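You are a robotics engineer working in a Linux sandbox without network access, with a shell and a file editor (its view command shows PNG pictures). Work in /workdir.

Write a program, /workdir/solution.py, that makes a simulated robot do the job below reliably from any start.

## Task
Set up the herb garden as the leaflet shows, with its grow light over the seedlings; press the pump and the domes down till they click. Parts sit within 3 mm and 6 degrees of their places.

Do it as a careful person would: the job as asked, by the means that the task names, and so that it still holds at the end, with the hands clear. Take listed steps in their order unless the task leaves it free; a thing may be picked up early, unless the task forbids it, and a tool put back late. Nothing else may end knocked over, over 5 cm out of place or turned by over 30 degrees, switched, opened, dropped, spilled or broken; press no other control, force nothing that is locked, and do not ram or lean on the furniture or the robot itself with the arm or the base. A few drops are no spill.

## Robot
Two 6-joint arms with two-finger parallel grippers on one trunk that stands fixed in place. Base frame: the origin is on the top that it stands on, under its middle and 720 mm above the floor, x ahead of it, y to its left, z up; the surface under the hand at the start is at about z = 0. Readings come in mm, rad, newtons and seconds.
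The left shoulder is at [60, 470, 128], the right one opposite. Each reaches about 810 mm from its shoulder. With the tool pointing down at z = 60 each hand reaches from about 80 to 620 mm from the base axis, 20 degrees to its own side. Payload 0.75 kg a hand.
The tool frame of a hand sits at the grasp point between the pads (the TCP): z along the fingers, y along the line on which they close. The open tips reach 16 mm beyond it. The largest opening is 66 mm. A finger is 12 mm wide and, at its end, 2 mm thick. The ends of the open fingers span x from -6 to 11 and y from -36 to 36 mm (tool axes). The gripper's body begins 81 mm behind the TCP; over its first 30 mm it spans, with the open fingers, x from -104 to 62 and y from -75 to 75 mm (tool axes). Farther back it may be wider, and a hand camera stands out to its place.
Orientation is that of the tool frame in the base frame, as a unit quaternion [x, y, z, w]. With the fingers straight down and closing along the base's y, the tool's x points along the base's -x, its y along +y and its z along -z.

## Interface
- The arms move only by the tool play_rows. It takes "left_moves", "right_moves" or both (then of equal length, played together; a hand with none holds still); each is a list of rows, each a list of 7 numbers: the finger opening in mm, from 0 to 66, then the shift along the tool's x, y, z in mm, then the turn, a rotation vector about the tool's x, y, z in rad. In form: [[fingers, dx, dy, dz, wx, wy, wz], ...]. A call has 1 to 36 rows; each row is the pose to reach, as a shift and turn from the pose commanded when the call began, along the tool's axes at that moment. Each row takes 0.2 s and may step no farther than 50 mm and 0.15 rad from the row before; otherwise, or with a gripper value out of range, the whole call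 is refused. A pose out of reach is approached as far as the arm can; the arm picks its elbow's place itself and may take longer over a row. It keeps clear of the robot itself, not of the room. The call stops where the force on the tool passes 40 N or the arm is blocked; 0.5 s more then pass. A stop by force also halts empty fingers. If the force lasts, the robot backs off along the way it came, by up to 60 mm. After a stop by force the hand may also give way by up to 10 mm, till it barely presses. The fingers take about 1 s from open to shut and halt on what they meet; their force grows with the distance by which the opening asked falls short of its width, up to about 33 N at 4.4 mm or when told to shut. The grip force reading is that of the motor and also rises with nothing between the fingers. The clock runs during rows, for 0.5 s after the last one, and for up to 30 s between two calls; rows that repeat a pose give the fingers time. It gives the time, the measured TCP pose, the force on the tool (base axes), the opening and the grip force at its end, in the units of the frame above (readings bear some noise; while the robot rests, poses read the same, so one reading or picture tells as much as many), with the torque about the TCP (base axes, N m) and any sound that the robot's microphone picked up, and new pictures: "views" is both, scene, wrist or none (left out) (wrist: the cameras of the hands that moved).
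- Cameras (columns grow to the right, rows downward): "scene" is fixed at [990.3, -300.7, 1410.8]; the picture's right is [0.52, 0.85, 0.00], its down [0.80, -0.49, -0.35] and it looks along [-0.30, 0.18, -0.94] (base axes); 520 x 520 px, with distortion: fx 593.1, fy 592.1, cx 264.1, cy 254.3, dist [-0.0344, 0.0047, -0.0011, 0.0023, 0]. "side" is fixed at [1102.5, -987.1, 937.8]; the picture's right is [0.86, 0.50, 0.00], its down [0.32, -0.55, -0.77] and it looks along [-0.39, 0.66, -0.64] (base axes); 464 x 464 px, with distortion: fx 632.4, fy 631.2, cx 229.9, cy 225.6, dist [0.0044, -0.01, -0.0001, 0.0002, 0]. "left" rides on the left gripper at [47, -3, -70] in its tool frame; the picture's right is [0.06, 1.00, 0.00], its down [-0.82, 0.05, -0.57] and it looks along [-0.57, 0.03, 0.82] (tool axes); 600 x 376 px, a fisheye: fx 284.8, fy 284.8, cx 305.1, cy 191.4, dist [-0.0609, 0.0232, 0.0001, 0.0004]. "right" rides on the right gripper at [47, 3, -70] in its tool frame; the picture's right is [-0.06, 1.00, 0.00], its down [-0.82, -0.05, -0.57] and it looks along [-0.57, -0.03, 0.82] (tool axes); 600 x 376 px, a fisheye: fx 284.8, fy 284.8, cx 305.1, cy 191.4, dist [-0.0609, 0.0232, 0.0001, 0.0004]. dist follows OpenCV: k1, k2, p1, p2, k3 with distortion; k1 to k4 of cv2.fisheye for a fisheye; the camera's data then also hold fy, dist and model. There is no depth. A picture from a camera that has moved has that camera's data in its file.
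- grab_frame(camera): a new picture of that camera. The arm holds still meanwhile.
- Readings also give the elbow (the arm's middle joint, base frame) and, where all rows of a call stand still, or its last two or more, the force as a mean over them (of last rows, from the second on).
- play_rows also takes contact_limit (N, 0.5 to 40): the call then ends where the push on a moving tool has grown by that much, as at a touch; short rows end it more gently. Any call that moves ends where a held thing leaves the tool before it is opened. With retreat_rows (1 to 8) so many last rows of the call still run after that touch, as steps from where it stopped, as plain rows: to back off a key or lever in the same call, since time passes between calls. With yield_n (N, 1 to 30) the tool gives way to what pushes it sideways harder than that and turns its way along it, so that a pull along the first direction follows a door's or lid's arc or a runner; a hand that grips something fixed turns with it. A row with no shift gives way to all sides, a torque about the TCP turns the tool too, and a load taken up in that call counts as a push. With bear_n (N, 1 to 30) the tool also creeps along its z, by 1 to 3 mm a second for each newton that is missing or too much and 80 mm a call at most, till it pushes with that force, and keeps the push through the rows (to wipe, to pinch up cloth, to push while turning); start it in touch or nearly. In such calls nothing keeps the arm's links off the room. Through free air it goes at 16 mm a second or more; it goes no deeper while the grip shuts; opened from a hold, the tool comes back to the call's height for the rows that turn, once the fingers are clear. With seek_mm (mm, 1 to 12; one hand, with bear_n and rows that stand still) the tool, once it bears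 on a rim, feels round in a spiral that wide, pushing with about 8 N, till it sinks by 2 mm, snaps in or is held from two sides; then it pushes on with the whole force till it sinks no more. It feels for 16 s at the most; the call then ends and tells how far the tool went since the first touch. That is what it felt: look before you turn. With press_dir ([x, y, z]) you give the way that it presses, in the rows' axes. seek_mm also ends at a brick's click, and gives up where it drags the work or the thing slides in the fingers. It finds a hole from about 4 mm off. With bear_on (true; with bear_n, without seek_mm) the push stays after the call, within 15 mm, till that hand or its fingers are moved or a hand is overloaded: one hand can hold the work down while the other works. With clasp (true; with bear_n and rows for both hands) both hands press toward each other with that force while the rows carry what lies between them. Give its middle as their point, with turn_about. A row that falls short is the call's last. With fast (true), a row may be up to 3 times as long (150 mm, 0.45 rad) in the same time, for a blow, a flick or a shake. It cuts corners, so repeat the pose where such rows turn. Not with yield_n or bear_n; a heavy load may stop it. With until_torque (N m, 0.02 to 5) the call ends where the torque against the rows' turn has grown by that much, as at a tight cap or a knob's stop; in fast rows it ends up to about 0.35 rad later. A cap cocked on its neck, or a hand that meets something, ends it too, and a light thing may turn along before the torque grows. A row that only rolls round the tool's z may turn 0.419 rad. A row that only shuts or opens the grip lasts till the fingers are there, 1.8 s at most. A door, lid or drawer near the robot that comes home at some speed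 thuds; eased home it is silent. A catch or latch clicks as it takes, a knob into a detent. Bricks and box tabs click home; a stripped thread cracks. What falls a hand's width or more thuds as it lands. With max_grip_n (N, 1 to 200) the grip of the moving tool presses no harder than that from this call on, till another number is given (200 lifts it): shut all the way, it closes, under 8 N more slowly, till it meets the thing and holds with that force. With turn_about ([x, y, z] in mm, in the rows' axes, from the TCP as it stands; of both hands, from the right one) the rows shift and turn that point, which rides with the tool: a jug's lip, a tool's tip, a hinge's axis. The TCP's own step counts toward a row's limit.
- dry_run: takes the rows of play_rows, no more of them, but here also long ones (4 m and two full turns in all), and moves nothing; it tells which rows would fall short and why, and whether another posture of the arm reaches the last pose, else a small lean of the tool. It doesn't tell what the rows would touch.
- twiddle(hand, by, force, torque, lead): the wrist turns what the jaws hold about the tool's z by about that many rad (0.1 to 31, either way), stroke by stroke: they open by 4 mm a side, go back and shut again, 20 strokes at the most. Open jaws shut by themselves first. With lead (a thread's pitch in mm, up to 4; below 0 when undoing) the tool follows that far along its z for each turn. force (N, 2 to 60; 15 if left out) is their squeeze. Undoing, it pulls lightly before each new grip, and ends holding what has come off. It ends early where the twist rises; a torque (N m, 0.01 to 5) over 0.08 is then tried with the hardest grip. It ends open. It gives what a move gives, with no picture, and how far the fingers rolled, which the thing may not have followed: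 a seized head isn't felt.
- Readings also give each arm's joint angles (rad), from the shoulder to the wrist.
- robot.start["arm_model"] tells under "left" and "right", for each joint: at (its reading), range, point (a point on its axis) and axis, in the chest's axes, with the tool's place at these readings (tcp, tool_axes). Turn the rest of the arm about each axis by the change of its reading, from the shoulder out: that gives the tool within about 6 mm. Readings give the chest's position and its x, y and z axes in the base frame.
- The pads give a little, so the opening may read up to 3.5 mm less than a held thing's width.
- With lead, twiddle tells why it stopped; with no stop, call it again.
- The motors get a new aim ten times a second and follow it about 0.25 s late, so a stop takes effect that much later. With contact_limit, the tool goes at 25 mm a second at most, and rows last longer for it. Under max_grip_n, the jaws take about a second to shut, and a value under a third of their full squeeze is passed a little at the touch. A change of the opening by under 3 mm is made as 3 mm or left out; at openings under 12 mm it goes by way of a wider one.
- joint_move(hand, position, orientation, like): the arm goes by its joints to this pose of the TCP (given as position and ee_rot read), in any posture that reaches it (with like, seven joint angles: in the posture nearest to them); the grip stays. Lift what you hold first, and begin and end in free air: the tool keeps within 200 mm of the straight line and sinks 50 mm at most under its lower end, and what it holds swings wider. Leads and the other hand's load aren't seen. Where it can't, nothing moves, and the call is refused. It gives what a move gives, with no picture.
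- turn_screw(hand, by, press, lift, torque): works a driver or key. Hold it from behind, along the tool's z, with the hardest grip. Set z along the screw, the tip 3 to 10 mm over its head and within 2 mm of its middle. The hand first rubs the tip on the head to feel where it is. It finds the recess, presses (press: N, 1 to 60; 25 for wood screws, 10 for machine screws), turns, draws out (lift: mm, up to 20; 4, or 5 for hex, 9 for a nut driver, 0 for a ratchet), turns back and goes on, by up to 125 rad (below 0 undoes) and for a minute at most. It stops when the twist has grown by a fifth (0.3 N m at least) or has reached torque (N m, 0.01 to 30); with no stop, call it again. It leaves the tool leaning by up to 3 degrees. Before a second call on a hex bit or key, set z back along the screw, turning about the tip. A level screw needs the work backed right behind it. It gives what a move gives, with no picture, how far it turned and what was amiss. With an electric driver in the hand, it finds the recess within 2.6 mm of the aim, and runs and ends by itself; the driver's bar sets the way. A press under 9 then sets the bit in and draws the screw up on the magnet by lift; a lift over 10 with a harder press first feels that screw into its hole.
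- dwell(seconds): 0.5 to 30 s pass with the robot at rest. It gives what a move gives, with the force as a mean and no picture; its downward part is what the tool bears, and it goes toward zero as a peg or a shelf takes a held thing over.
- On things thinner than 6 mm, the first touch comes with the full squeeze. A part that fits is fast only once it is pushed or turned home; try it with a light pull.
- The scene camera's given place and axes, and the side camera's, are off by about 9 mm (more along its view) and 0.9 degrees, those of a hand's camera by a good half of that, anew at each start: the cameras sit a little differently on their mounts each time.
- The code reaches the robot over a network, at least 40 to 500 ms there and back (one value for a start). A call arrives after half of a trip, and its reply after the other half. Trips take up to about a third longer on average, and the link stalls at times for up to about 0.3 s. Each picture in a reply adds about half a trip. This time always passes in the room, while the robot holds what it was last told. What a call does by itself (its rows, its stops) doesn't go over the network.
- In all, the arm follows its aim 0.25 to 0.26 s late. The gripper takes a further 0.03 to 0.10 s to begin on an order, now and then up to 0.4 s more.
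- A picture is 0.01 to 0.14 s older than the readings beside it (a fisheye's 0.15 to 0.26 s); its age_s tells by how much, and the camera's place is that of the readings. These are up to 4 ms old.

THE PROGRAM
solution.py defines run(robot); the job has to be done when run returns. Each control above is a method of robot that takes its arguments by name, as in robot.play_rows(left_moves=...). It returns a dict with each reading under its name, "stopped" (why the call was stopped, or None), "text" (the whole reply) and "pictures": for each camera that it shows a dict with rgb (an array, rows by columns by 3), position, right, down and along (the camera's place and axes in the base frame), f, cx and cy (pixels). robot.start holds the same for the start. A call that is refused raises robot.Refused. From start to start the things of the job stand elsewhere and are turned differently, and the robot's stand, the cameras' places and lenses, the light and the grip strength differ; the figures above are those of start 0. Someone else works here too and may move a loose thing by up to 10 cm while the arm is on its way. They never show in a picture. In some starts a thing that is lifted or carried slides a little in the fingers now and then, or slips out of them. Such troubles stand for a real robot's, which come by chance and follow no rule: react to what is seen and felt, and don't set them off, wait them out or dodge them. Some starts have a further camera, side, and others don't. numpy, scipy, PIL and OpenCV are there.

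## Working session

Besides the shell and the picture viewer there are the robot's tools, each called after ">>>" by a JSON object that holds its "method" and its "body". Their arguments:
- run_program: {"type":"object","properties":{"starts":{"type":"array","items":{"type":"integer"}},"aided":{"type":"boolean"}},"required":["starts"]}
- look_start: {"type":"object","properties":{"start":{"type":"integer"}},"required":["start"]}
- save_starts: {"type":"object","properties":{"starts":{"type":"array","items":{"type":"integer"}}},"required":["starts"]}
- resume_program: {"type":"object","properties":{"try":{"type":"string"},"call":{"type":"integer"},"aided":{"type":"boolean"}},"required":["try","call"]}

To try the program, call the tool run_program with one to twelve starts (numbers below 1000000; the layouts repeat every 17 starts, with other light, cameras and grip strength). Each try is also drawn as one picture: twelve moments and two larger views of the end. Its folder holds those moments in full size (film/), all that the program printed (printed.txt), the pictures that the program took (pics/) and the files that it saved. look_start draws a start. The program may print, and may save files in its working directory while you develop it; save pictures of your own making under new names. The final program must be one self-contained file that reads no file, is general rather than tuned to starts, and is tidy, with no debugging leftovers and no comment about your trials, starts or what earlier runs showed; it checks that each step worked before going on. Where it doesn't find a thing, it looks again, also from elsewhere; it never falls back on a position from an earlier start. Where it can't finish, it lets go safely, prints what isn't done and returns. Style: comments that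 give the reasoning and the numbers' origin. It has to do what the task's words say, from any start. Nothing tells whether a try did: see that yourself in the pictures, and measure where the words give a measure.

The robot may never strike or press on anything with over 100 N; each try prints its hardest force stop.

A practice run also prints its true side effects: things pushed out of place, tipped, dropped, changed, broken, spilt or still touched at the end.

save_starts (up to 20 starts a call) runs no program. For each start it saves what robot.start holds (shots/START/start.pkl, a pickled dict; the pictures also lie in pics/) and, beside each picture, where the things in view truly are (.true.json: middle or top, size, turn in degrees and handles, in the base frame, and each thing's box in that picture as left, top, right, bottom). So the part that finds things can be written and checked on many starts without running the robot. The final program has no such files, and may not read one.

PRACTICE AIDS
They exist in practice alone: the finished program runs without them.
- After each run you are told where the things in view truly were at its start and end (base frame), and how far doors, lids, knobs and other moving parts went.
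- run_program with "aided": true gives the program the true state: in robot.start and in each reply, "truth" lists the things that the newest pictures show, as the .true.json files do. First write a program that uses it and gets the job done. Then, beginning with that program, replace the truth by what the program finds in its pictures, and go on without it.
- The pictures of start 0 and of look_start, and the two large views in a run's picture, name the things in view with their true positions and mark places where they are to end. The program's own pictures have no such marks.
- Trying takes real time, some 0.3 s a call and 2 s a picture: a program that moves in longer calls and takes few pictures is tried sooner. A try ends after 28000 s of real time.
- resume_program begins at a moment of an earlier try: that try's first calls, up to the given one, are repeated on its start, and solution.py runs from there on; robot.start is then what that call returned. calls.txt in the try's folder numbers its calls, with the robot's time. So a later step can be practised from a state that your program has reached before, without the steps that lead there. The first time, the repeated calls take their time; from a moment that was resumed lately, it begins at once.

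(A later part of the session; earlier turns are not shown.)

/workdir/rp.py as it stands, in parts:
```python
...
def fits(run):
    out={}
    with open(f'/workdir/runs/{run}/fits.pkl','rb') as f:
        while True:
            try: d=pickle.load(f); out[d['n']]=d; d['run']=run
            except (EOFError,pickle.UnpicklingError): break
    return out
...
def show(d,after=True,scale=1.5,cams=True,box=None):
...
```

View /workdir/runs/021_start1025/film.png

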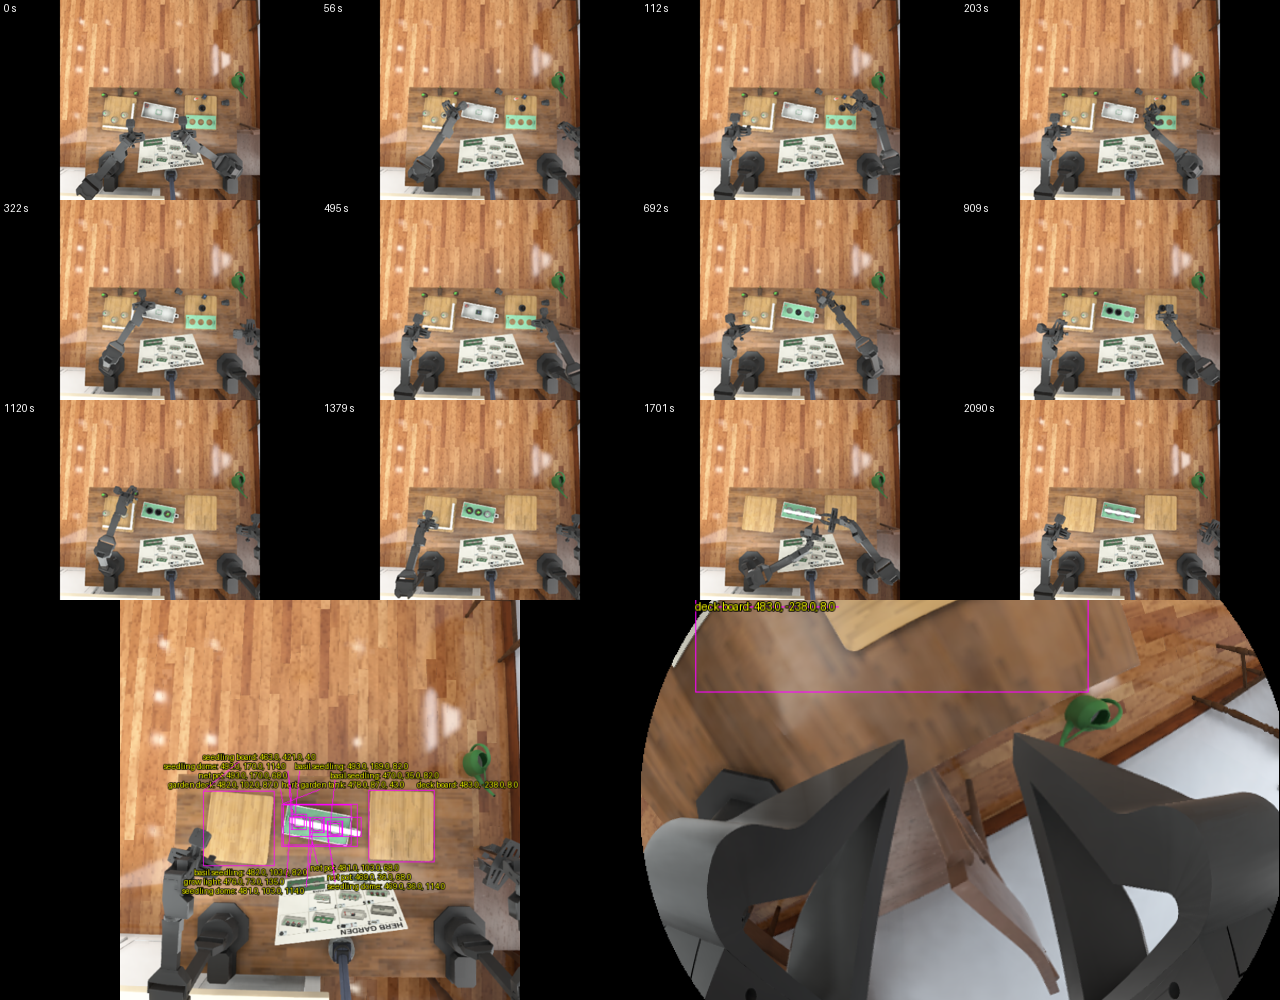

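```bash
cd /workdir && awk '/step 13/{f=1} f' runs/021_start1025/log.txt | grep -v "fit#" | cut -c1-150 | head -150
```

```text
 729 1526 ######## step 13 light cpu 63
 729 1526 =plan [L [[ 57.5 -11.5 205. ] ?] [[469.   -2.9 314.5] [[ -6.4   0.  175.8] ?]]]
 729 1526 lift L light[461.3 414.3  18. ] [[ 57.5 -11.5 205. ] ?]
 747 1579  =grip opening 15.1 lean 0 camup -0.0 at [ 60.  -2. 205.]
 749 1581 hand_over L [469.   -2.9 314.5] [ -6.4   0.  175.8] ?
 763 1616  =grip opening 17.3 lean 40 camup -0.2 at [  3.   0. 173.]
 767 1623 insert R [-138.5    0.    29.5]
 771 1641  =watch 2
 775 1647  =sight off [ -2.5  -1.9 133.6] tilt [-0.5  0.4 -0.4] w 17.3 slip [-1.2 -2.2  1.3]
 780 1656  =sight off [ 1.9 -1.2 69. ] tilt [-0.2 -0.2  0.2] w 17.3 slip [-1.3 -1.7  1.4]
 783 1661  enter R [-138.5    0.    29.5] [[-1.   0.4  1.4  0.5  0.7  0.5] [-1.2  0.5  1.5  0.9  0.7 -1.7]] 55.50
 788 1668   =sight off [ 4.3 -1.8 61.5] tilt [-0.1 -1.6  0.1] w 17.3 slip [-0.3  2.6  1.5]
 795 1679   =sight off [-1.7  2.5 60.7] tilt [ 0.3  0.4 -0.3] w 17.3 slip [-0.9  2.1  1.3]
 802 1690   =sight off [ 9.  -1.7 61.7] tilt [-0.  -2.5  0.4] w 17.3 slip [0.6 9.2 1.3]
 804 1695   tap [0.3 0.7 6.4]
 808 1701    =sight off [-0.4  0.8 55. ] tilt [0.  0.5 0.1] w 17.3 slip [-0.8  4.9  1. ]
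 808 1701   =reached 55.1
 813 1709   =sight off [ 1.8 -1.8 59.8] tilt [-0.2 -0.5  0. ] w 17.3 slip [0.7 6.8 1. ]
 816 1715   tap [0.3 0.3 6.6]
 820 1721    =sight off [ 1.2  0.6 55.2] tilt [ 0.1 -0.2 -0.4] w 17.3 slip [-0.8  5.   1. ]
 820 1721   =reached 55.3
 825 1729   =sight off [ 1.  -1.7 59.7] tilt [-0.  -0.7 -0.1] w 17.3 slip [0.1 7.9 1.1]
 829 1737   tap [0.3 1.8 6.1]
 833 1742    =sight off [ 1.3  0.1 54.8] tilt [-0.1  0.2 -0.3] w 17.3 slip [-0.1  3.7  1.1]
 833 1742   =reached 54.8
 838 1751   =sight off [-0.2 -2.7 60.5] tilt [0.1 0.1 0.4] w 17.3 slip [-1.2  3.4  1.2]
 842 1758   tap [0.8 1.  6.2]
 846 1764    =sight off [ 1.6 -1.5 54.8] tilt [ 0.3 -0.1 -0. ] w 17.3 slip [-2.   1.8  1.2]
 846 1764   =reached 54.9
 851 1772   =sight off [-1.1  0.9 63.7] tilt [-0.4  0.4 -0.7] w 17.3 slip [-1.3  0.1  1.4]
 855 1780   tap [0.3 1.  6.8]
 859 1785    =sight off [ 1.5  1.4 55.2] tilt [ 0.1 -0.2 -0.2] w 17.3 slip [-1.7 -1.5  1.3]
 859 1785   =reached 55.3
 864 1794   =sight off [-0.  -2.  62.5] tilt [-0.   0.3  0.3] w 17.3 slip [-1.8 -3.1  1.4]
 868 1801   tap [-0.5  0.5  6.4]
 872 1806    =sight off [ 1.4  1.6 55.1] tilt [ 0.1  0.1 -0.3] w 17.3 slip [-3.1 -5.8  1.3]
 872 1806   =reached 55.1
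 877 1815   =sight off [ 1.5  0.7 62. ] tilt [ 0.1 -0.9  0. ] w 17.3 slip [-2.3 -3.   1.3]
 880 1821   tap [0.6 0.1 6.4]
 884 1826    =sight off [-0.1 -1.3 54.9] tilt [ 0.4 -0.2  0.3] w 17.3 slip [-3.7 -4.2  1.3]
 884 1826   =reached 55.0
 889 1835   =sight off [-2.2 -4.6 63.7] tilt [-0.6  1.2 -0.2] w 17.3 slip [-3.8 -8.8  1.3]
 894 1843   =sight off [ 4.8 -0.8 61.8] tilt [ 0.1 -0.9  0.1] w 17.3 slip [-3.2 -5.8  1.2]
 896 1848   tap [0.5 2.8 5.7]
 900 1853    =sight off [ 3.7 -0.7 54.4] tilt [0.3 0.4 0.1] w 17.3 slip [-4.6 -9.5  1.3]
 900 1853   =reached 54.5
 905 1862   =sight off [-2.3  1.1 57.8] tilt [-0.1  0.3 -0.3] w 17.3 slip [ -4.2 -10.6   1.2]
 908 1867   tap [1.6 0.7 6.5]
 912 1873    =sight off [ 0.6  0.4 55.1] tilt [ 0.6 -0.4  0.1] w 17.3 slip [ -5.9 -11.9   0.9]
 912 1873   =reached 55.3
 917 1881   =sight off [ 1.  -0.5 58.8] tilt [-0.4  0.6 -0.6] w 17.3 slip [ -4.8 -13.3   1.1]
 919 1886   tap [0.4 1.3 6.2]
 923 1892    =sight off [ 0.7  1.9 55.1] tilt [-0.2  0.6 -0.6] w 17.3 slip [ -4.8 -17.9   1. ]
 923 1892   =reached 55.2
 928 1900   =sight off [-1.  -1.3 60.1] tilt [0.4 0.2 0.3] w 17.3 slip [ -6.  -18.    0.6]
 932 1907   tap [ 0.6 -0.7  6.4]
 936 1913    =sight off [-0.4 -2.5 54.9] tilt [ 0.1 -0.4 -0.3] w 17.3 slip [ -7.2 -18.6   0.3]
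 936 1913   =reached 55.0
 936 1913   !! enter Misfit("the light won't go in")
 937 1916  !! insert Misfit("the light won't go in")
 937 1916 TROUBLE the light won't go in; trying again
 937 1916 recover light[481.7  62.9 208.8] [-138.5    0.    29.5] True
 939 1924  set_down R
 939 1924 insert R [-138.5    0.    29.5]
 942 1935  =watch 2
 946 1939  =sight off [ -7.7  -4.1 129. ] tilt [-0.3  2.  -0.4] w 17.3 slip [ -6.3 -24.6   0.6]
 951 1947  =sight off [ 7.3 -1.2 73.4] tilt [-0.5 -1.5  0.3] w 17.3 slip [ -6.  -20.8  -0.3]
 958 1957  =sight off [-0.4  0.2 61.5] tilt [-0.3  0.2 -0.5] w 17.3 slip [ -5.3 -21.6   0.3]
 960 1961  enter R [-138.5    0.    29.5] [[-1.1  0.5  1.4  0.9  0.8  0.4] [-0.9  0.4  1.5  0.1  0.4  0.3]] 55.50
 965 1967   =sight off [ 0.4 -0.9 63. ] tilt [ 0.  -0.1  0.2] w 17.3 slip [ -5.5 -21.7   0.3]
 966 1970   tap [0.8 1.  6.4]
 970 1974    =sight off [ 0.8 -1.  54.8] tilt [ 0.1  0.1 -0.5] w 17.3 slip [ -6.1 -24.6  -0.1]
 970 1974   =reached 54.9
 975 1982   =sight off [ 0.2 -2.2 60.9] tilt [-0.  -0.1  0.5] w 17.3 slip [ -6.1 -24.4  -0.2]
 978 1987   tap [0.6 0.5 5.8]
 982 1992    =sight off [-16.9  -2.   55.7] tilt [-0.4  5.3 -0.7] w 17.3 slip [ -2.3 -15.3   1.1]
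 982 1992   =reached 56.6
 987 2000   =sight off [ 9.9  1.2 62.8] tilt [ 0.1 -3.   0.5] w 17.3 slip [-0.7 -6.  -0.3]
 992 2007   =sight off [-7.4 -0.8 62.2] tilt [-0.   2.6 -0.7] w 17.3 slip [ -2.5 -14.3   0.3]
 999 2017   =sight off [ 7.3 -0.8 61.6] tilt [ 0.2 -2.3  0.6] w 17.3 slip [-0.8 -7.  -0.2]
1003 2025   tap [0.4 0.5 6.3]
1007 2030    =sight off [-7.1 -0.2 55.2] tilt [-0.2  2.4 -1.2] w 17.3 slip [ -2.3 -16.9   0.1]
1007 2030   =reached 55.6
1012 2037   =sight off [ 1.1 -1.9 65.5] tilt [-0.2 -0.3  0.1] w 17.3 slip [ -2.5 -15.7  -0.6]
1016 2045   tap [-0.3 -0.   2.4]
1020 2050    =sight off [ 6.6  0.6 51. ] tilt [ 0.4 -2.2  0.6] w 17.3 slip [ -1.9 -10.2  -0.6]
1020 2050   =reached 51.4
1026 2062    =lower False [-0.5  1.7  4.5]
1030 2066     =sight off [-0.9 -0.2  0.3] tilt [0.3 0.8 0.3] w 17.3 slip [ -2.9 -13.9  -0.2]
1030 2066    =reached 0.5
1031 2068   =press_home True h 0.7
1039 2085 =sits True off [-0.3  0.5 -0.7] tilt [0.4 0.3 0.2] 
1040 2090 cpu 108.394335375
```

```bash
cd /workdir && cat src/55_parts* src/40_arm*
```

```text
# ------------------------------------------------------------------- parts
# The sizes are measured from close-up pictures. A part's origin is the middle of its underside as
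# it stands in the garden. The tank's x runs from the light's socket toward the float's tube.

RIM, FLOOR, DECK_TOP = 85.0, 6.0, 80.0
SOCKET, TUBE = np.array([-138.5, 0, 0]), np.array([102.8, -32.9, 0])
HOLES = (-68.0, 0.0, 68.0)
LEAFLET_LEAN = 0.55


def tank_shape(closed):
    shape = Shape().box((-122, -55, 0), (122, 55, 2), "white")
    shape.walls(0 * Z, (121.4, 54), (124.8, 57.5), RIM, "white", 7)
    shape.walls(SOCKET, (10.25, 10.25), (14, 14), RIM, "white", 3.5)
    shape.box(SOCKET + [-14, -14, 0], SOCKET + [14, 14, RIM - 8], "white", rounding=0.9, spacing=5.1)
    if closed:
        return shape.box((-120, -53, DECK_TOP - 4), (120, 53, DECK_TOP), "mint")
    shape.walls(FLOOR * Z, (21.15, 16.15), (24.3, 19.3), 6, "mint", 3.5, foot=True)
    return shape.revolved([(14.2, FLOOR), (14.2, 28)], "red", TUBE[:2]).round_hole(TUBE + 28 * Z, 11.8, 1, "red")


def deck_shape():
    shape = Shape().box((-120.3, -53.3, 0), (120.3, 53.3, 3.7), "mint", spacing=7)
    for height, face in ((0, -1), (3.7, 1)):
        shape.round_hole(TUBE + height * Z, 5.6, face, "mint")
        for x in HOLES:
            shape.round_hole(np.array([x, 0, height]), 24.4, face, "mint")
    for x in (111, -111):
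        shape.box((x - 2.9, -13.5, 3.7), (x + 2.9, 13.5, 21.8), "mint", rounding=0.9, spacing=3.9, pitch=5)
    return shape


def leaflet_shape():
    """The sheet leans back on its stand; the origin is the middle of its foot."""
    back = unit([-LEAFLET_LEAN, 0, 1])
    face, top = np.cross(Y, back), back * 265 / back[2]
    shape = Shape().solid(np.array([corner + y * Y for corner in (0 * X, top, top * [1, 0, 0]) for y in (-210, 210)]), "paper")
    shape.edge(np.outer(np.arange(-200, 201, 10), Y), Y, face, -Z, "paper")
    for sign in (1, -1):
        shape.edge(np.outer(np.arange(10, 300, 10), back) + sign * 210 * Y, back, face, -face + sign * 0.01 * Y, "paper")
    return shape


SHAPES = {
    "tank": tank_shape(False),
    "closed tank": tank_shape(True),
    "deck": deck_shape(),
    "leaflet": leaflet_shape(),
    "pump": Shape().box((-20, -15, 0), (20, 15, 23.3), "dark", rounding=2.5, spacing=2.9, pitch=5)
                   .revolved([(4.2, 23.3), (4.2, 31)], "blue"),
    "float": Shape().revolved([(10.65, 0), (10.65, 17.2)], "white", rounding=1.5)
                    .revolved([(3.85, 17.2), (3.85, 105)], "red", rounding=2.5),
    "pot": Shape().revolved([(16, 0), (23.3, 40)], "dark").revolved([(27.5, 40), (27.5, 43)], "dark")
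                  .revolved([(23.2, 43), (23.2, 55)], "dark").round_hole(55 * Z, 20.3, 1, "dark"),
    "seedling": Shape().revolved([(12.9, 0), (19.1, 39), (19.1, 56)], "peat", rounding=1)
                       .revolved([(6, 60), (16, 67), (14, 75)], "leaf", rings=[], outline=False),
    "dome": Shape().revolved([(26.5, 0), (26.5, 30), (18.3, 47.4), (10, 50)], "glass", rings=[0, 1, 2])
                   .revolved([(6.8, 50), (6.8, 61.5)], "mint", rounding=1),
    "light": Shape().box((-9, -9, 0), (9, 9, 197), "metal", spacing=6.1)
                    .box((-8.5, -8.4, 197), (228.5, 8.4, 213), "white", rounding=1.5, spacing=6.1),
}
ROUND = ("float", "pot", "seedling", "dome")

# The ways in which each thing can rest on the table, the usual ones first.
ON_SIDE, OVER = rot_x(-90 * DEG), rot_x(180 * DEG)
RESTS = {
    "tank": [np.eye(3)], "closed tank": [np.eye(3)], "deck": [np.eye(3)], "leaflet": [np.eye(3)],
    "pump": [np.eye(3), ON_SIDE, rot_y(90 * DEG), rot_x(153 * DEG)],
    "float": [np.eye(3), rot_y(94.5 * DEG)],
    "pot": [np.eye(3), rot_y(76 * DEG), OVER],
    "seedling": [np.eye(3), rot_y(81 * DEG)],
    "dome": [np.eye(3), rot_y(90 * DEG), rot_y(115 * DEG)],
    "light": [ON_SIDE, ON_SIDE.T],
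}


def resting(kind, axes, place):
    """The pose in which a thing, so turned, has its middle over a place and its lowest point at its height."""
    corners = SHAPES[kind].corners @ axes.T
    middle = (corners.min(0) + corners.max(0)) / 2
    return pose(place - np.r_[middle[:2], corners[:, 2].min()], axes)


@functools.cache
def hand_shape(opening, whole=True):
    """The two fingers; if whole, also the rail, the camera, the bracket opposite to it and the wrist."""
    shape = Shape()
    sections = ((16, (-4, 9), (0, 2)), (0, (-9, 12), (0.5, 8)), (-42, (-25, 23), (4, 26)),
                (-55, (-30, 28), (5, 27)), (-80, (-24, 24), (5, 27)))
    for sign in (1, -1):
        shape.solid(np.array([[x, sign * (opening / 2 + y), z] for z, xs, ys in sections for x in xs for y in ys]), pitch=7)
    if whole:
        shape.box((-30, -77, -100), (30, 77, -79), pitch=12).box((30, -22, -111), (62, 22, -70), pitch=12)
        shape.box((-104, -27, -150), (-30, 27, -90), pitch=18).box((-35, -32, -220), (35, 32, -100), pitch=24)
    return shape


LINK = Shape().box((-35, -38, -25), (35, 38, 310), pitch=100)       # the forearm, or the upper arm

# Where a part is taken: the point between the pads, the line on which they close, the width there,
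# how far the fingertips go beyond that point, and a cost that puts the better grips first.
GRIPS = {
    "pump": [((0, 0, z), axis, width, depth, cost + more) for z, depth, cost in ((18, 8, 0), (18, 4, 0.4), (8, 4, 0.8))
             for axis, width, more in ((Y, 30, 0), (X, 40, 0.2))],
    "float": [((0, 0, 96), Y, 7.7, 8, 0), ((0, 0, 70), Y, 7.7, 6, 0.3), ((0, 0, 10), Y, 21, 4, 0.6)],
    "deck": [((x, 0, 14), X, 5.6, depth, (7 - depth) / 8) for x in (111, -111) for depth in (7, 3.5)],
    "pot": [((0, 0, 41.5), Y, 55, 6, 0)],
    "seedling": [((0, 0, 48), Y, 38.2, 6, 0)],
    "dome": [((0, 0, 57), Y, 13.6, depth, (5 - depth) / 8) for depth in (5, 2.5)] + [((0, 0, 22), Y, 53, 6, 2)],
    "light": [(site, axis, 17, depth, (10 - depth) / 12) for depth in (10, 4.5) for site, axes in
              [((x, 0, 205), (Y, Z)) for x in (30, 60, 90, 130)] + [((0, 0, z), (X, Y)) for z in (80, 115, 145, 175)] for axis in axes],
    "tank": [((x, y, RIM - 6), Y, 3.5, 6, abs(x) / 40) for x in (-40, -10, 20) for y in (55.7, -55.7)],
}
BALANCE = {"light": np.array([55.0, 0, 150]), "deck": np.zeros(3)}      # the long parts' centres of weight

# For each part: its height in the tank's frame, and the squeeze (N), which is light for the plants and the thin pots.
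LEVEL = {"pump": FLOOR, "float": FLOOR, "deck": 76, "pot": 40, "seedling": 43, "dome": 83, "light": 29.5}
SQUEEZE = {"pump": 200, "float": 20, "deck": 200, "pot": 10, "seedling": 5, "dome": 200, "light": 200, "tank": 200}
# The heights over its place at which a part meets a mouth that it has to enter: the deck first meets the
# float's stem and then the rim. From the height CLEAR, a dome also clears the leaves.
MOUTHS = {"pump": (6,), "float": (22,), "deck": (35, 9), "pot": (40,), "seedling": (52,), "dome": (12,), "light": (55.5,)}
CLEAR = {kind: mouths[0] + 12 for kind, mouths in MOUTHS.items()} | {"dome": 45}
# The deck's top and the pot's brim, in the frame of the part that goes in: fingers stay above them.
GUARD = {"pot": 40, "seedling": 52}


# -------------------------------------------------------------------- arms
# A joint is a spring with dry friction: it trails a moving command by a fixed angle, and inside
# that band it creeps toward the command. So each command leads its joint by the band, and comes
# back to the middle at the end. The bands and the sag are measured on this arm, in degrees.

BAND = np.array([0.12, 1.15, 0.45, 0.12, 0.25, 0.1]) * DEG
CREEP_ROWS = np.array([25, 100, 7, 10, 7, 15])                  # the creep's time constants, in rows
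STIFFNESS = np.array([160.0, 240, 290, 60, 140, 16]) * 1000     # N mm / rad
OPEN = 66.0


def sag(q):
    """How far the arm's weight holds the joints off their command."""
    reach = UPPER_LENGTH * np.sin(q[1] + CRANK) + FOREARM * np.sin(q[1] + q[2])
    return np.array([0, 0.004 * (reach - 115), 0.45, 0, 0.03, 0]) * DEG


def line(start, goal, shift, angle=None):
    """Poses on the straight line after start, up to the goal, in steps of at most this shift and angle."""
    twist = twist_to(start, goal)
    count = int(np.ceil(max(norm(twist[3:]) / shift, norm(twist[:3]) / (angle or shift / 300), 1e-9)))
    return np.array([twisted(start, twist * k / count) for k in range(1, count + 1)])


def arm_pieces(side, q, opening):
    """An arm's hand and links as things."""
    tool, points, axes = chain(side, q)
    links = [(points[0], unit(points[2] - points[0])), (points[2], axes[3])]
    return [Thing("hand", tool, hand_shape(round(opening)))] + [
        Thing("link", pose(start, np.c_[np.cross(axes[1], along), axes[1], along]), LINK) for start, along in links]


class Arm:
    """One arm. Its joints (q) and poses are the true ones, as far as it is calibrated."""

    def __init__(self, robot, side):
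        self.robot, self.side = robot, side
        self.errors = np.zeros(12)
        self.cast = np.zeros(2)
        self.asked = OPEN
        self.held = None               # the thing in the hand, its pose in the tool's frame and its width
        self.in_hand = None
        self.gripped = None            # its pose in the tool's frame when the fingers closed
        self.width = 0.0
        self.clicks = 0                # how many were heard while this arm moved
        self.note(robot.start)
        self.mount = inverse(self.tool) @ View(side, robot.start["pictures"][side]).pose
        self.command = self.reading - sag(self.reading)

    def note(self, reply):
        axes = Rotation.from_quat(reply[self.side + "_ee_rot"]).as_matrix()
        mirror = -1 if self.side == "left" else 1
        angles = np.delete(reply[self.side + "_joint angles"], 2) * [mirror, 1, 1, mirror, 1, mirror]
        # Pose and joint angles each bear their own noise, so their mean is the better reading.
        from_pose = joints_for(self.side, pose(reply[self.side + "_position"], axes))
        self.reading = np.where(np.abs(from_pose - angles) < DEG, (from_pose + angles) / 2, angles)
        self.opening = reply[self.side + "_width"]
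        self.reply = reply
        if self.held:
            self.held.pose = self.tool @ self.in_hand

    @property
    def q(self):
        return self.reading + self.errors[:6]

    @property
    def tool(self):
        return forward(self.side, self.q)

    @property
    def camera(self):
        """The camera's pose in the tool's frame."""
        return twisted(self.mount, self.errors[6:])

    def pieces(self):
        return arm_pieces(self.side, self.q, self.opening)

    def locate(self, view):
        tool = forward(self.side, view.q + self.errors[:6])
        view.pose, view.cover[0].pose, view.cast = tool @ self.camera, tool, self.cast

    def send(self, commands, **options):
        """Play these joint commands as rows, within the limits for a row and for a call."""
        if np.isnan(commands).any():
            raise Unreachable("a place is out of the arm's reach")
        poses = [forward(self.side, self.command)]
        for command in commands:
            poses += list(line(poses[-1], forward(self.side, command), 48, 0.144))
        self.command = commands[-1]
        for first in range(1, len(poses), 36):
            rows = [[float(value) for value in (self.asked, *row[:3, 3], *turn_of(row[:3, :3]))]
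                    for row in inverse(poses[first - 1]) @ poses[first:first + 36]]
            try:
                self.note(self.robot.play_rows(**{self.side + "_moves": rows}, **options))
                stopped = self.reply["stopped"]
                self.clicks += bool(re.search("heard:.*(snap|click)", self.reply["text"]))
            except self.robot.Refused as refusal:
                stopped = f"a move was refused: {refusal}"
            if stopped:
                self.command = self.reading - sag(self.reading)
                raise Stopped(stopped)

    def follow(self, path, free=True):
        """Go through these joint angles, one for each row. In free air, what the arm then misses its
        goal by is a load or a slip in the books of its command, and is allowed for from then on."""
        for part in np.array_split(np.asarray(path) - self.errors[:6], 1 + len(path) // 27):
            rest = part - np.array([sag(q) for q in part])
            speed = np.diff(np.vstack([self.reading, part]), axis=0)
            lead = np.clip(speed * CREEP_ROWS * len(part) / (len(part) + 1.5), -BAND, BAND)
            self.send([*(rest + lead), rest[-1] + lead[-1], rest[-1]])
            if free:
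                miss = norm(twist_to(forward(self.side, self.reading), forward(self.side, part[-1]))[3:])
                self.command = self.command + (self.reading - part[-1]) * 3 / max(miss, 5)

    def straight(self, goal, step=12, free=True):
        path = joints_for(self.side, line(self.tool, goal, step))
        if np.isnan(path).any() or (path[:, 2] < CRANK + 0.12).any():
            raise Unreachable("a place is out of the arm's reach")
        self.follow(path, free)

    def rise(self, height):
        """Go up; straight, as far as the arm reaches."""
        try:
            self.straight(shifted(self.tool, height * Z), step=9)
        except Unreachable:
            self.follow(np.linspace(self.q, raised(self.side, self.q, height), int(abs(height) / 9) + 2)[1:])

    def settle(self, goal, within):
        """Move to a pose and correct what the move left over. By chance each move lands some 0.7 mm aside and
        2 to 3 mm high or low, so the next one may well be worse; that is why less and less is asked."""
        for allowed in within * np.array([1, 1, 1, 1.3, 1.7, 2.2]):
            twist = twist_to(self.tool, goal)
            if norm(twist[3:] * [1, 1, 0.4]) < allowed and norm(twist[:3]) < allowed / 120:
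                return
            self.straight(goal, step=9)
        if norm(twist_to(self.tool, goal)[3:]) > 6:
            raise Trouble("something is in the hand's way")

    def lower(self, goal, stage):
        """Go down to a pose by stages; stop, and tell so, where something holds the hand up. The arm
        gives about 2 mm a newton, so it then bears down with a few newtons."""
        for stop in line(self.tool, goal, stage):
            self.straight(stop, step=5, free=False)
            if self.tool[2, 3] - stop[2, 3] > 4:
                return False
        return True

    def push(self, q, point, force):
        """Stay at a posture and push with a force (a vector) at a point. Each joint's spring is wound up
        by its share of the force; a command that merely lies deeper would also shove sideways."""
        _, points, axes = chain(self.side, q)
        reading = q - self.errors[:6]
        self.send([reading - sag(reading) + np.sum(axes * np.cross(point - points, force), 1) / STIFFNESS] * 4)

    def relax(self):
        """Stop bearing on anything, so that the hand doesn't jump when the fingers open."""
        self.send([self.reading - sag(self.reading)] * 2)

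    def fingers(self, opening, **options):
        """Open or shut the fingers, and wait till they rest."""
        self.asked = float(np.clip(opening, 0, OPEN))
        for _ in range(4):
            before = self.opening
            self.send([self.command] * 2, **options)
            if min(abs(self.opening - before), abs(self.opening - self.asked) - 1) < 0.5:
                return

    def holds(self):
        """Whether the fingers stand as wide as what they should hold; the pads give up to 3.5 mm."""
        return self.width - min(5.5, 0.8 * self.width) < self.opening < self.width + 4
```

```bash
cd /workdir && cat rp.py && awk '/step 13/{f=1} f' runs/021_start1025/log.txt | sed -n '1,400p' | grep -n "" | sed -n '20,62p' | cut -c1-220
```

```text
"""replay helpers for fits.pkl"""
from dv import *
def fits(run):
    out={}
    with open(f'/workdir/runs/{run}/fits.pkl','rb') as f:
        while True:
            try: d=pickle.load(f); out[d['n']]=d; d['run']=run
            except (EOFError,pickle.UnpicklingError): break
    return out
def scene(d,after=True):
    TH={i:Thing(k,b if after else a) for i,(k,a,b) in d['things'].items()}
    V=[]
    for vd in d['views']:
        v=View.__new__(View); v.__dict__.update({k:x for k,x in vd.items() if k!='cover'}); v.cache={}
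        v.rgb=cv2.imread(f"/workdir/runs/{d['run']}/v/{v.n}.png")[...,::-1].copy()
        v.cover=[Thing(k,p,hand_shape(*key) if key else LINK if k=='link' else None,TH.get(i)) for k,p,key,i in vd['cover']]
        V.append(v)
    S=[TH[i] for i in d['scenery']]
    FR=[]
    for ids,piv,sp in d['freedoms']:
        f=Freedom([TH[i] for i in ids],piv,[1]*6); f.spread=sp; FR.append(f)
    return V,S,FR
def show(d,after=True,scale=1.5,cams=True,box=None):
    V,S,FR=scene(d,after); ims=[]
    for v,c in zip(V,d['cams']):
        if after and cams: v.pose=c
        im=cv2.resize(bgr(v),None,fx=scale,fy=scale,interpolation=cv2.INTER_CUBIC)
        for t in {t for f in FR for t in f.things}:
            p,_,_,al=contour(t.shape,t.pose,v,screens(t,v,S))
            for u,a in zip((v.project(p)+.5)*scale-.5,al): cv2.circle(im,tuple(np.round(u*16).astype(int)),14,(255,0,255) if a else (0,0,255),-1,cv2.LINE_AA,4)
        if box: im=im[int(box[1]*scale):int(box[3]*scale),int(box[0]*scale):int(box[2]*scale)].copy()
        cv2.putText(im,'#%d v%d'%(d['n'],v.n),(4,16),0,.5,(0,255,255)); ims.append(im)
    return ims
import json,glob
def checkpoint(run,k):
    C=pickle.load(open(f'/workdir/runs/{run}/cp{k}.pkl','rb')); G=Gardener.__new__(Gardener); G.__dict__.update(C['G'])
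    for t in G.things:
        if t.kind in SHAPES: t.shape=SHAPES[t.kind]
    return G
def recorded(run,G,lo,hi,opening=66):
    V=[]
    ns=sorted(int(f[:-4]) for f in os.listdir(f'/workdir/runs/{run}/v')); fs=[f for f in sorted(glob.glob(f'/workdir/runs/{run}/pics/*.json'),key=lambda f:int(os.path.basename(f).split('_')[0])) if '/000_' not in f]
    for n,f in zip(ns,fs):
        side=os.path.basename(f)[:-5].split('_')[1]
        if lo<=int(n)<=hi:
            assert np.abs(cv2.imread(f[:-4]+'png').astype(int)-cv2.imread(f'/workdir/runs/{run}/v/{n}.png')).mean()<3
            p=json.load(open(f)); p['rgb']=cv2.imread(f[:-4]+'png')[...,::-1].copy(); v=View(side,p); A=G.arms[side]; v.n=int(n)
            v.q=joints_for(side,v.pose@inverse(A.mount)); v.cover=[Thing('fingers',np.eye(4),hand_shape(opening,False))]; A.locate(v); V.append(v)
    return V
20: 751 1586  fit#197 [751] light 0.67[0.8] d[-0.5  3.1 -0.3] r[ 3.5  0.1 -0.4]
21: 756 1600   fit#198 [754, 756] light 0.80[0.8 0.9] d[-1.  -3.4 -0.3] r[-2.4 -0.1  0.5]
22: 758 1607   fit#199 [754, 756, 758] light 0.82[0.8 0.9 0.9] d[-0.2 -1.2 -0. ] r[-0.6  0.  -0.1]
23: 763 1616  =grip opening 17.3 lean 40 camup -0.2 at [  3.   0. 173.]
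24: 767 1623  fit#200 [767] light 0.76[0.9] d[-0.1 -1.4  0.6] r[-0.3  0.  -0.4]
25: 767 1623  fit#201 [767] light 0.75[0.9] d[-0.2 -1.5  5.5] r[-0.4  0.  -0.4]
26: 767 1623  fit#202 [767] light 0.75[0.9] d[-0.2 -1.6 10.5] r[-0.4  0.  -0.4]
27: 767 1623  fit#203 [767] light 0.75[0.9] d[-0.2 -1.6 15.4] r[-0.4  0.  -0.4]
28: 767 1623  fit#204 [767] light 0.71[0.9] d[-4.8  0.1 20. ] r[0.1 1.8 0.7]
29: 767 1623  fit#205 [767] light 0.75[0.9] d[-0.2 -1.4  0.6] r[-0.3  0.  -0.4]
30: 767 1623 insert R [-138.5    0.    29.5]
31: 771 1641  =watch 2
32: 772 1641   fit#206 [772] light 0.71[0.9] d[2.1 4.6 7.6] r[ 3.8 -0.7 -0.7]
33: 772 1641   fit#207 [772] light 0.66[0.8] d[ 1.6  3.6 10.5] r[ 2.6 -0.4 -0.6]
34: 772 1641   fit#208 [772] light 0.67[0.8] d[ 1.5  3.7 15.3] r[ 2.5 -0.3 -0.6]
35: 772 1641   fit#209 [772] light 0.66[0.8] d[ 1.3  4.1 20.5] r[ 2.6 -0.3 -0.5]
36: 772 1641   fit#210 [772] light 0.66[0.8] d[ 1.2  4.7 26. ] r[ 2.9 -0.3 -0.5]
37: 772 1641   fit#211 [772] tank 0.66[0.9] d[0.3 0.1 0.1] r[-0.   0.  -0.1] | light 0.66[0.8] d[1.7 3.2 5.2] r[ 2.4 -0.4 -0.6]
38: 773 1641   fit#212 [773] tank 0.82[1.] d[-0.  0.  0.] r[0. 0. 0.]
39: 775 1647   fit#213 [775] tank 0.80[1.] d[-0. -0. -0.] r[-0. -0.  0.]
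40: 775 1647   fit#214 [772, 773, 775] tank 0.86[0.9 1.  1. ] d[-0.1  0.1  0. ] r[-0.  -0.   0.1] | light 0.76[0.9 0.8 1. ] d[-0.5 -3.3 -5.3] r[-2.7  0.4  0.1]
41: 775 1647  =sight off [ -2.5  -1.9 133.6] tilt [-0.5  0.4 -0.4] w 17.3 slip [-1.2 -2.2  1.3]
42: 777 1650   fit#215 [777] light 0.67[0.8] d[0.1 2.2 3.3] r[ 1.7 -0.2  0.1]
43: 777 1650   fit#216 [777] light 0.67[0.8] d[0.1 2.6 8.8] r[ 1.9 -0.2  0.1]
44: 777 1650   fit#217 [777] light 0.67[0.8] d[-0.   2.9 14. ] r[ 2.  -0.2  0.1]
45: 777 1650   fit#218 [777] light 0.67[0.8] d[-0.3  1.1 16.4] r[0.7 0.  0.2]
46: 777 1650   fit#219 [777] light 0.63[0.8] d[-0.2  4.9 26.2] r[ 3.3 -0.   0.1]
47: 777 1650   fit#220 [777] tank 0.76[0.9] d[ 0.6 -0.7  0. ] r[ 0.   0.  -0.2] | light 0.67[0.8] d[0.  2.1 3.2] r[ 1.6 -0.2  0.1]
48: 778 1650   fit#221 [778] tank 0.79[1.] d[-0. -0. -0.] r[-0. -0.  0.]
49: 780 1656   fit#222 [780] tank 0.83[1.] d[-0.  0.  0.] r[ 0. -0.  0.]
50: 780 1656   fit#223 [777, 778, 780] tank 0.89[0.9 1.  1. ] d[0.1 0.1 0. ] r[-0.1  0.   0.1] | light 0.65[0.9 0.6 0.7] d[-0.1 -1.9 -2.9] r[-1.4  0.2 -0.1]
51: 780 1656  =sight off [ 1.9 -1.2 69. ] tilt [-0.2 -0.2  0.2] w 17.3 slip [-1.3 -1.7  1.4]
52: 783 1661  enter R [-138.5    0.    29.5] [[-1.   0.4  1.4  0.5  0.7  0.5] [-1.2  0.5  1.5  0.9  0.7 -1.7]] 55.50
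53: 785 1662    fit#224 [785] light 0.70[0.8] d[0.2 2.7 4.1] r[ 2.1 -0.3  0.1]
54: 785 1662    fit#225 [785] light 0.70[0.8] d[0.3 2.8 9.1] r[ 2.1 -0.3 -0. ]
55: 785 1662    fit#226 [785] light 0.69[0.9] d[ 0.7  5.7 18.3] r[ 4.5 -0.6 -0.1]
56: 785 1662    fit#227 [785] light 0.70[0.9] d[ 0.7  7.2 25.1] r[ 5.4 -0.6 -0.1]
57: 785 1662    fit#228 [785] light 0.67[0.8] d[ 0.1  5.3 26.7] r[ 3.6 -0.1 -0. ]
58: 785 1662    fit#229 [785] tank 0.79[0.9] d[-0.4  0.  -0. ] r[ 0.1  0.  -0.1] | light 0.71[0.9] d[0.4 2.6 3.9] r[ 2.  -0.3 -0. ]
59: 786 1662    fit#230 [786] tank 0.76[0.9] d[-0.  0.  0.] r[ 0. -0.  0.]
60: 788 1668    fit#231 [788] tank 0.73[0.9] d[-0. -0. -0.] r[-0. -0.  0.]
61: 788 1668    fit#232 [785, 786, 788] tank 0.87[0.9 1.  0.9] d[-0.   0.2 -0. ] r[-0.1  0.   0.1] | light 0.56[0.8 0.6 0.5] d[-0.3 -1.1 -0.8] r[-0.5 -0.1  0.2]
62: 788 1668   =sight off [ 4.3 -1.8 61.5] tilt [-0.1 -1.6  0.1] w 17.3 slip [-0.3  2.6  1.5]
```

```bash
cd /workdir && cat > /tmp/a.py <<'E'
from rp import *
F=fits('021_start1025')
rows=[]
for n,d in F.items():
    if len(d['views'])==3 and d['calls'] in (788,802,820,982):
        rows.append(np.hstack(show(d,scale=1.1)))
cv2.imwrite('/tmp/a.png',np.vstack(rows))
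E
./py /tmp/a.py
```

```text
(no output)
```

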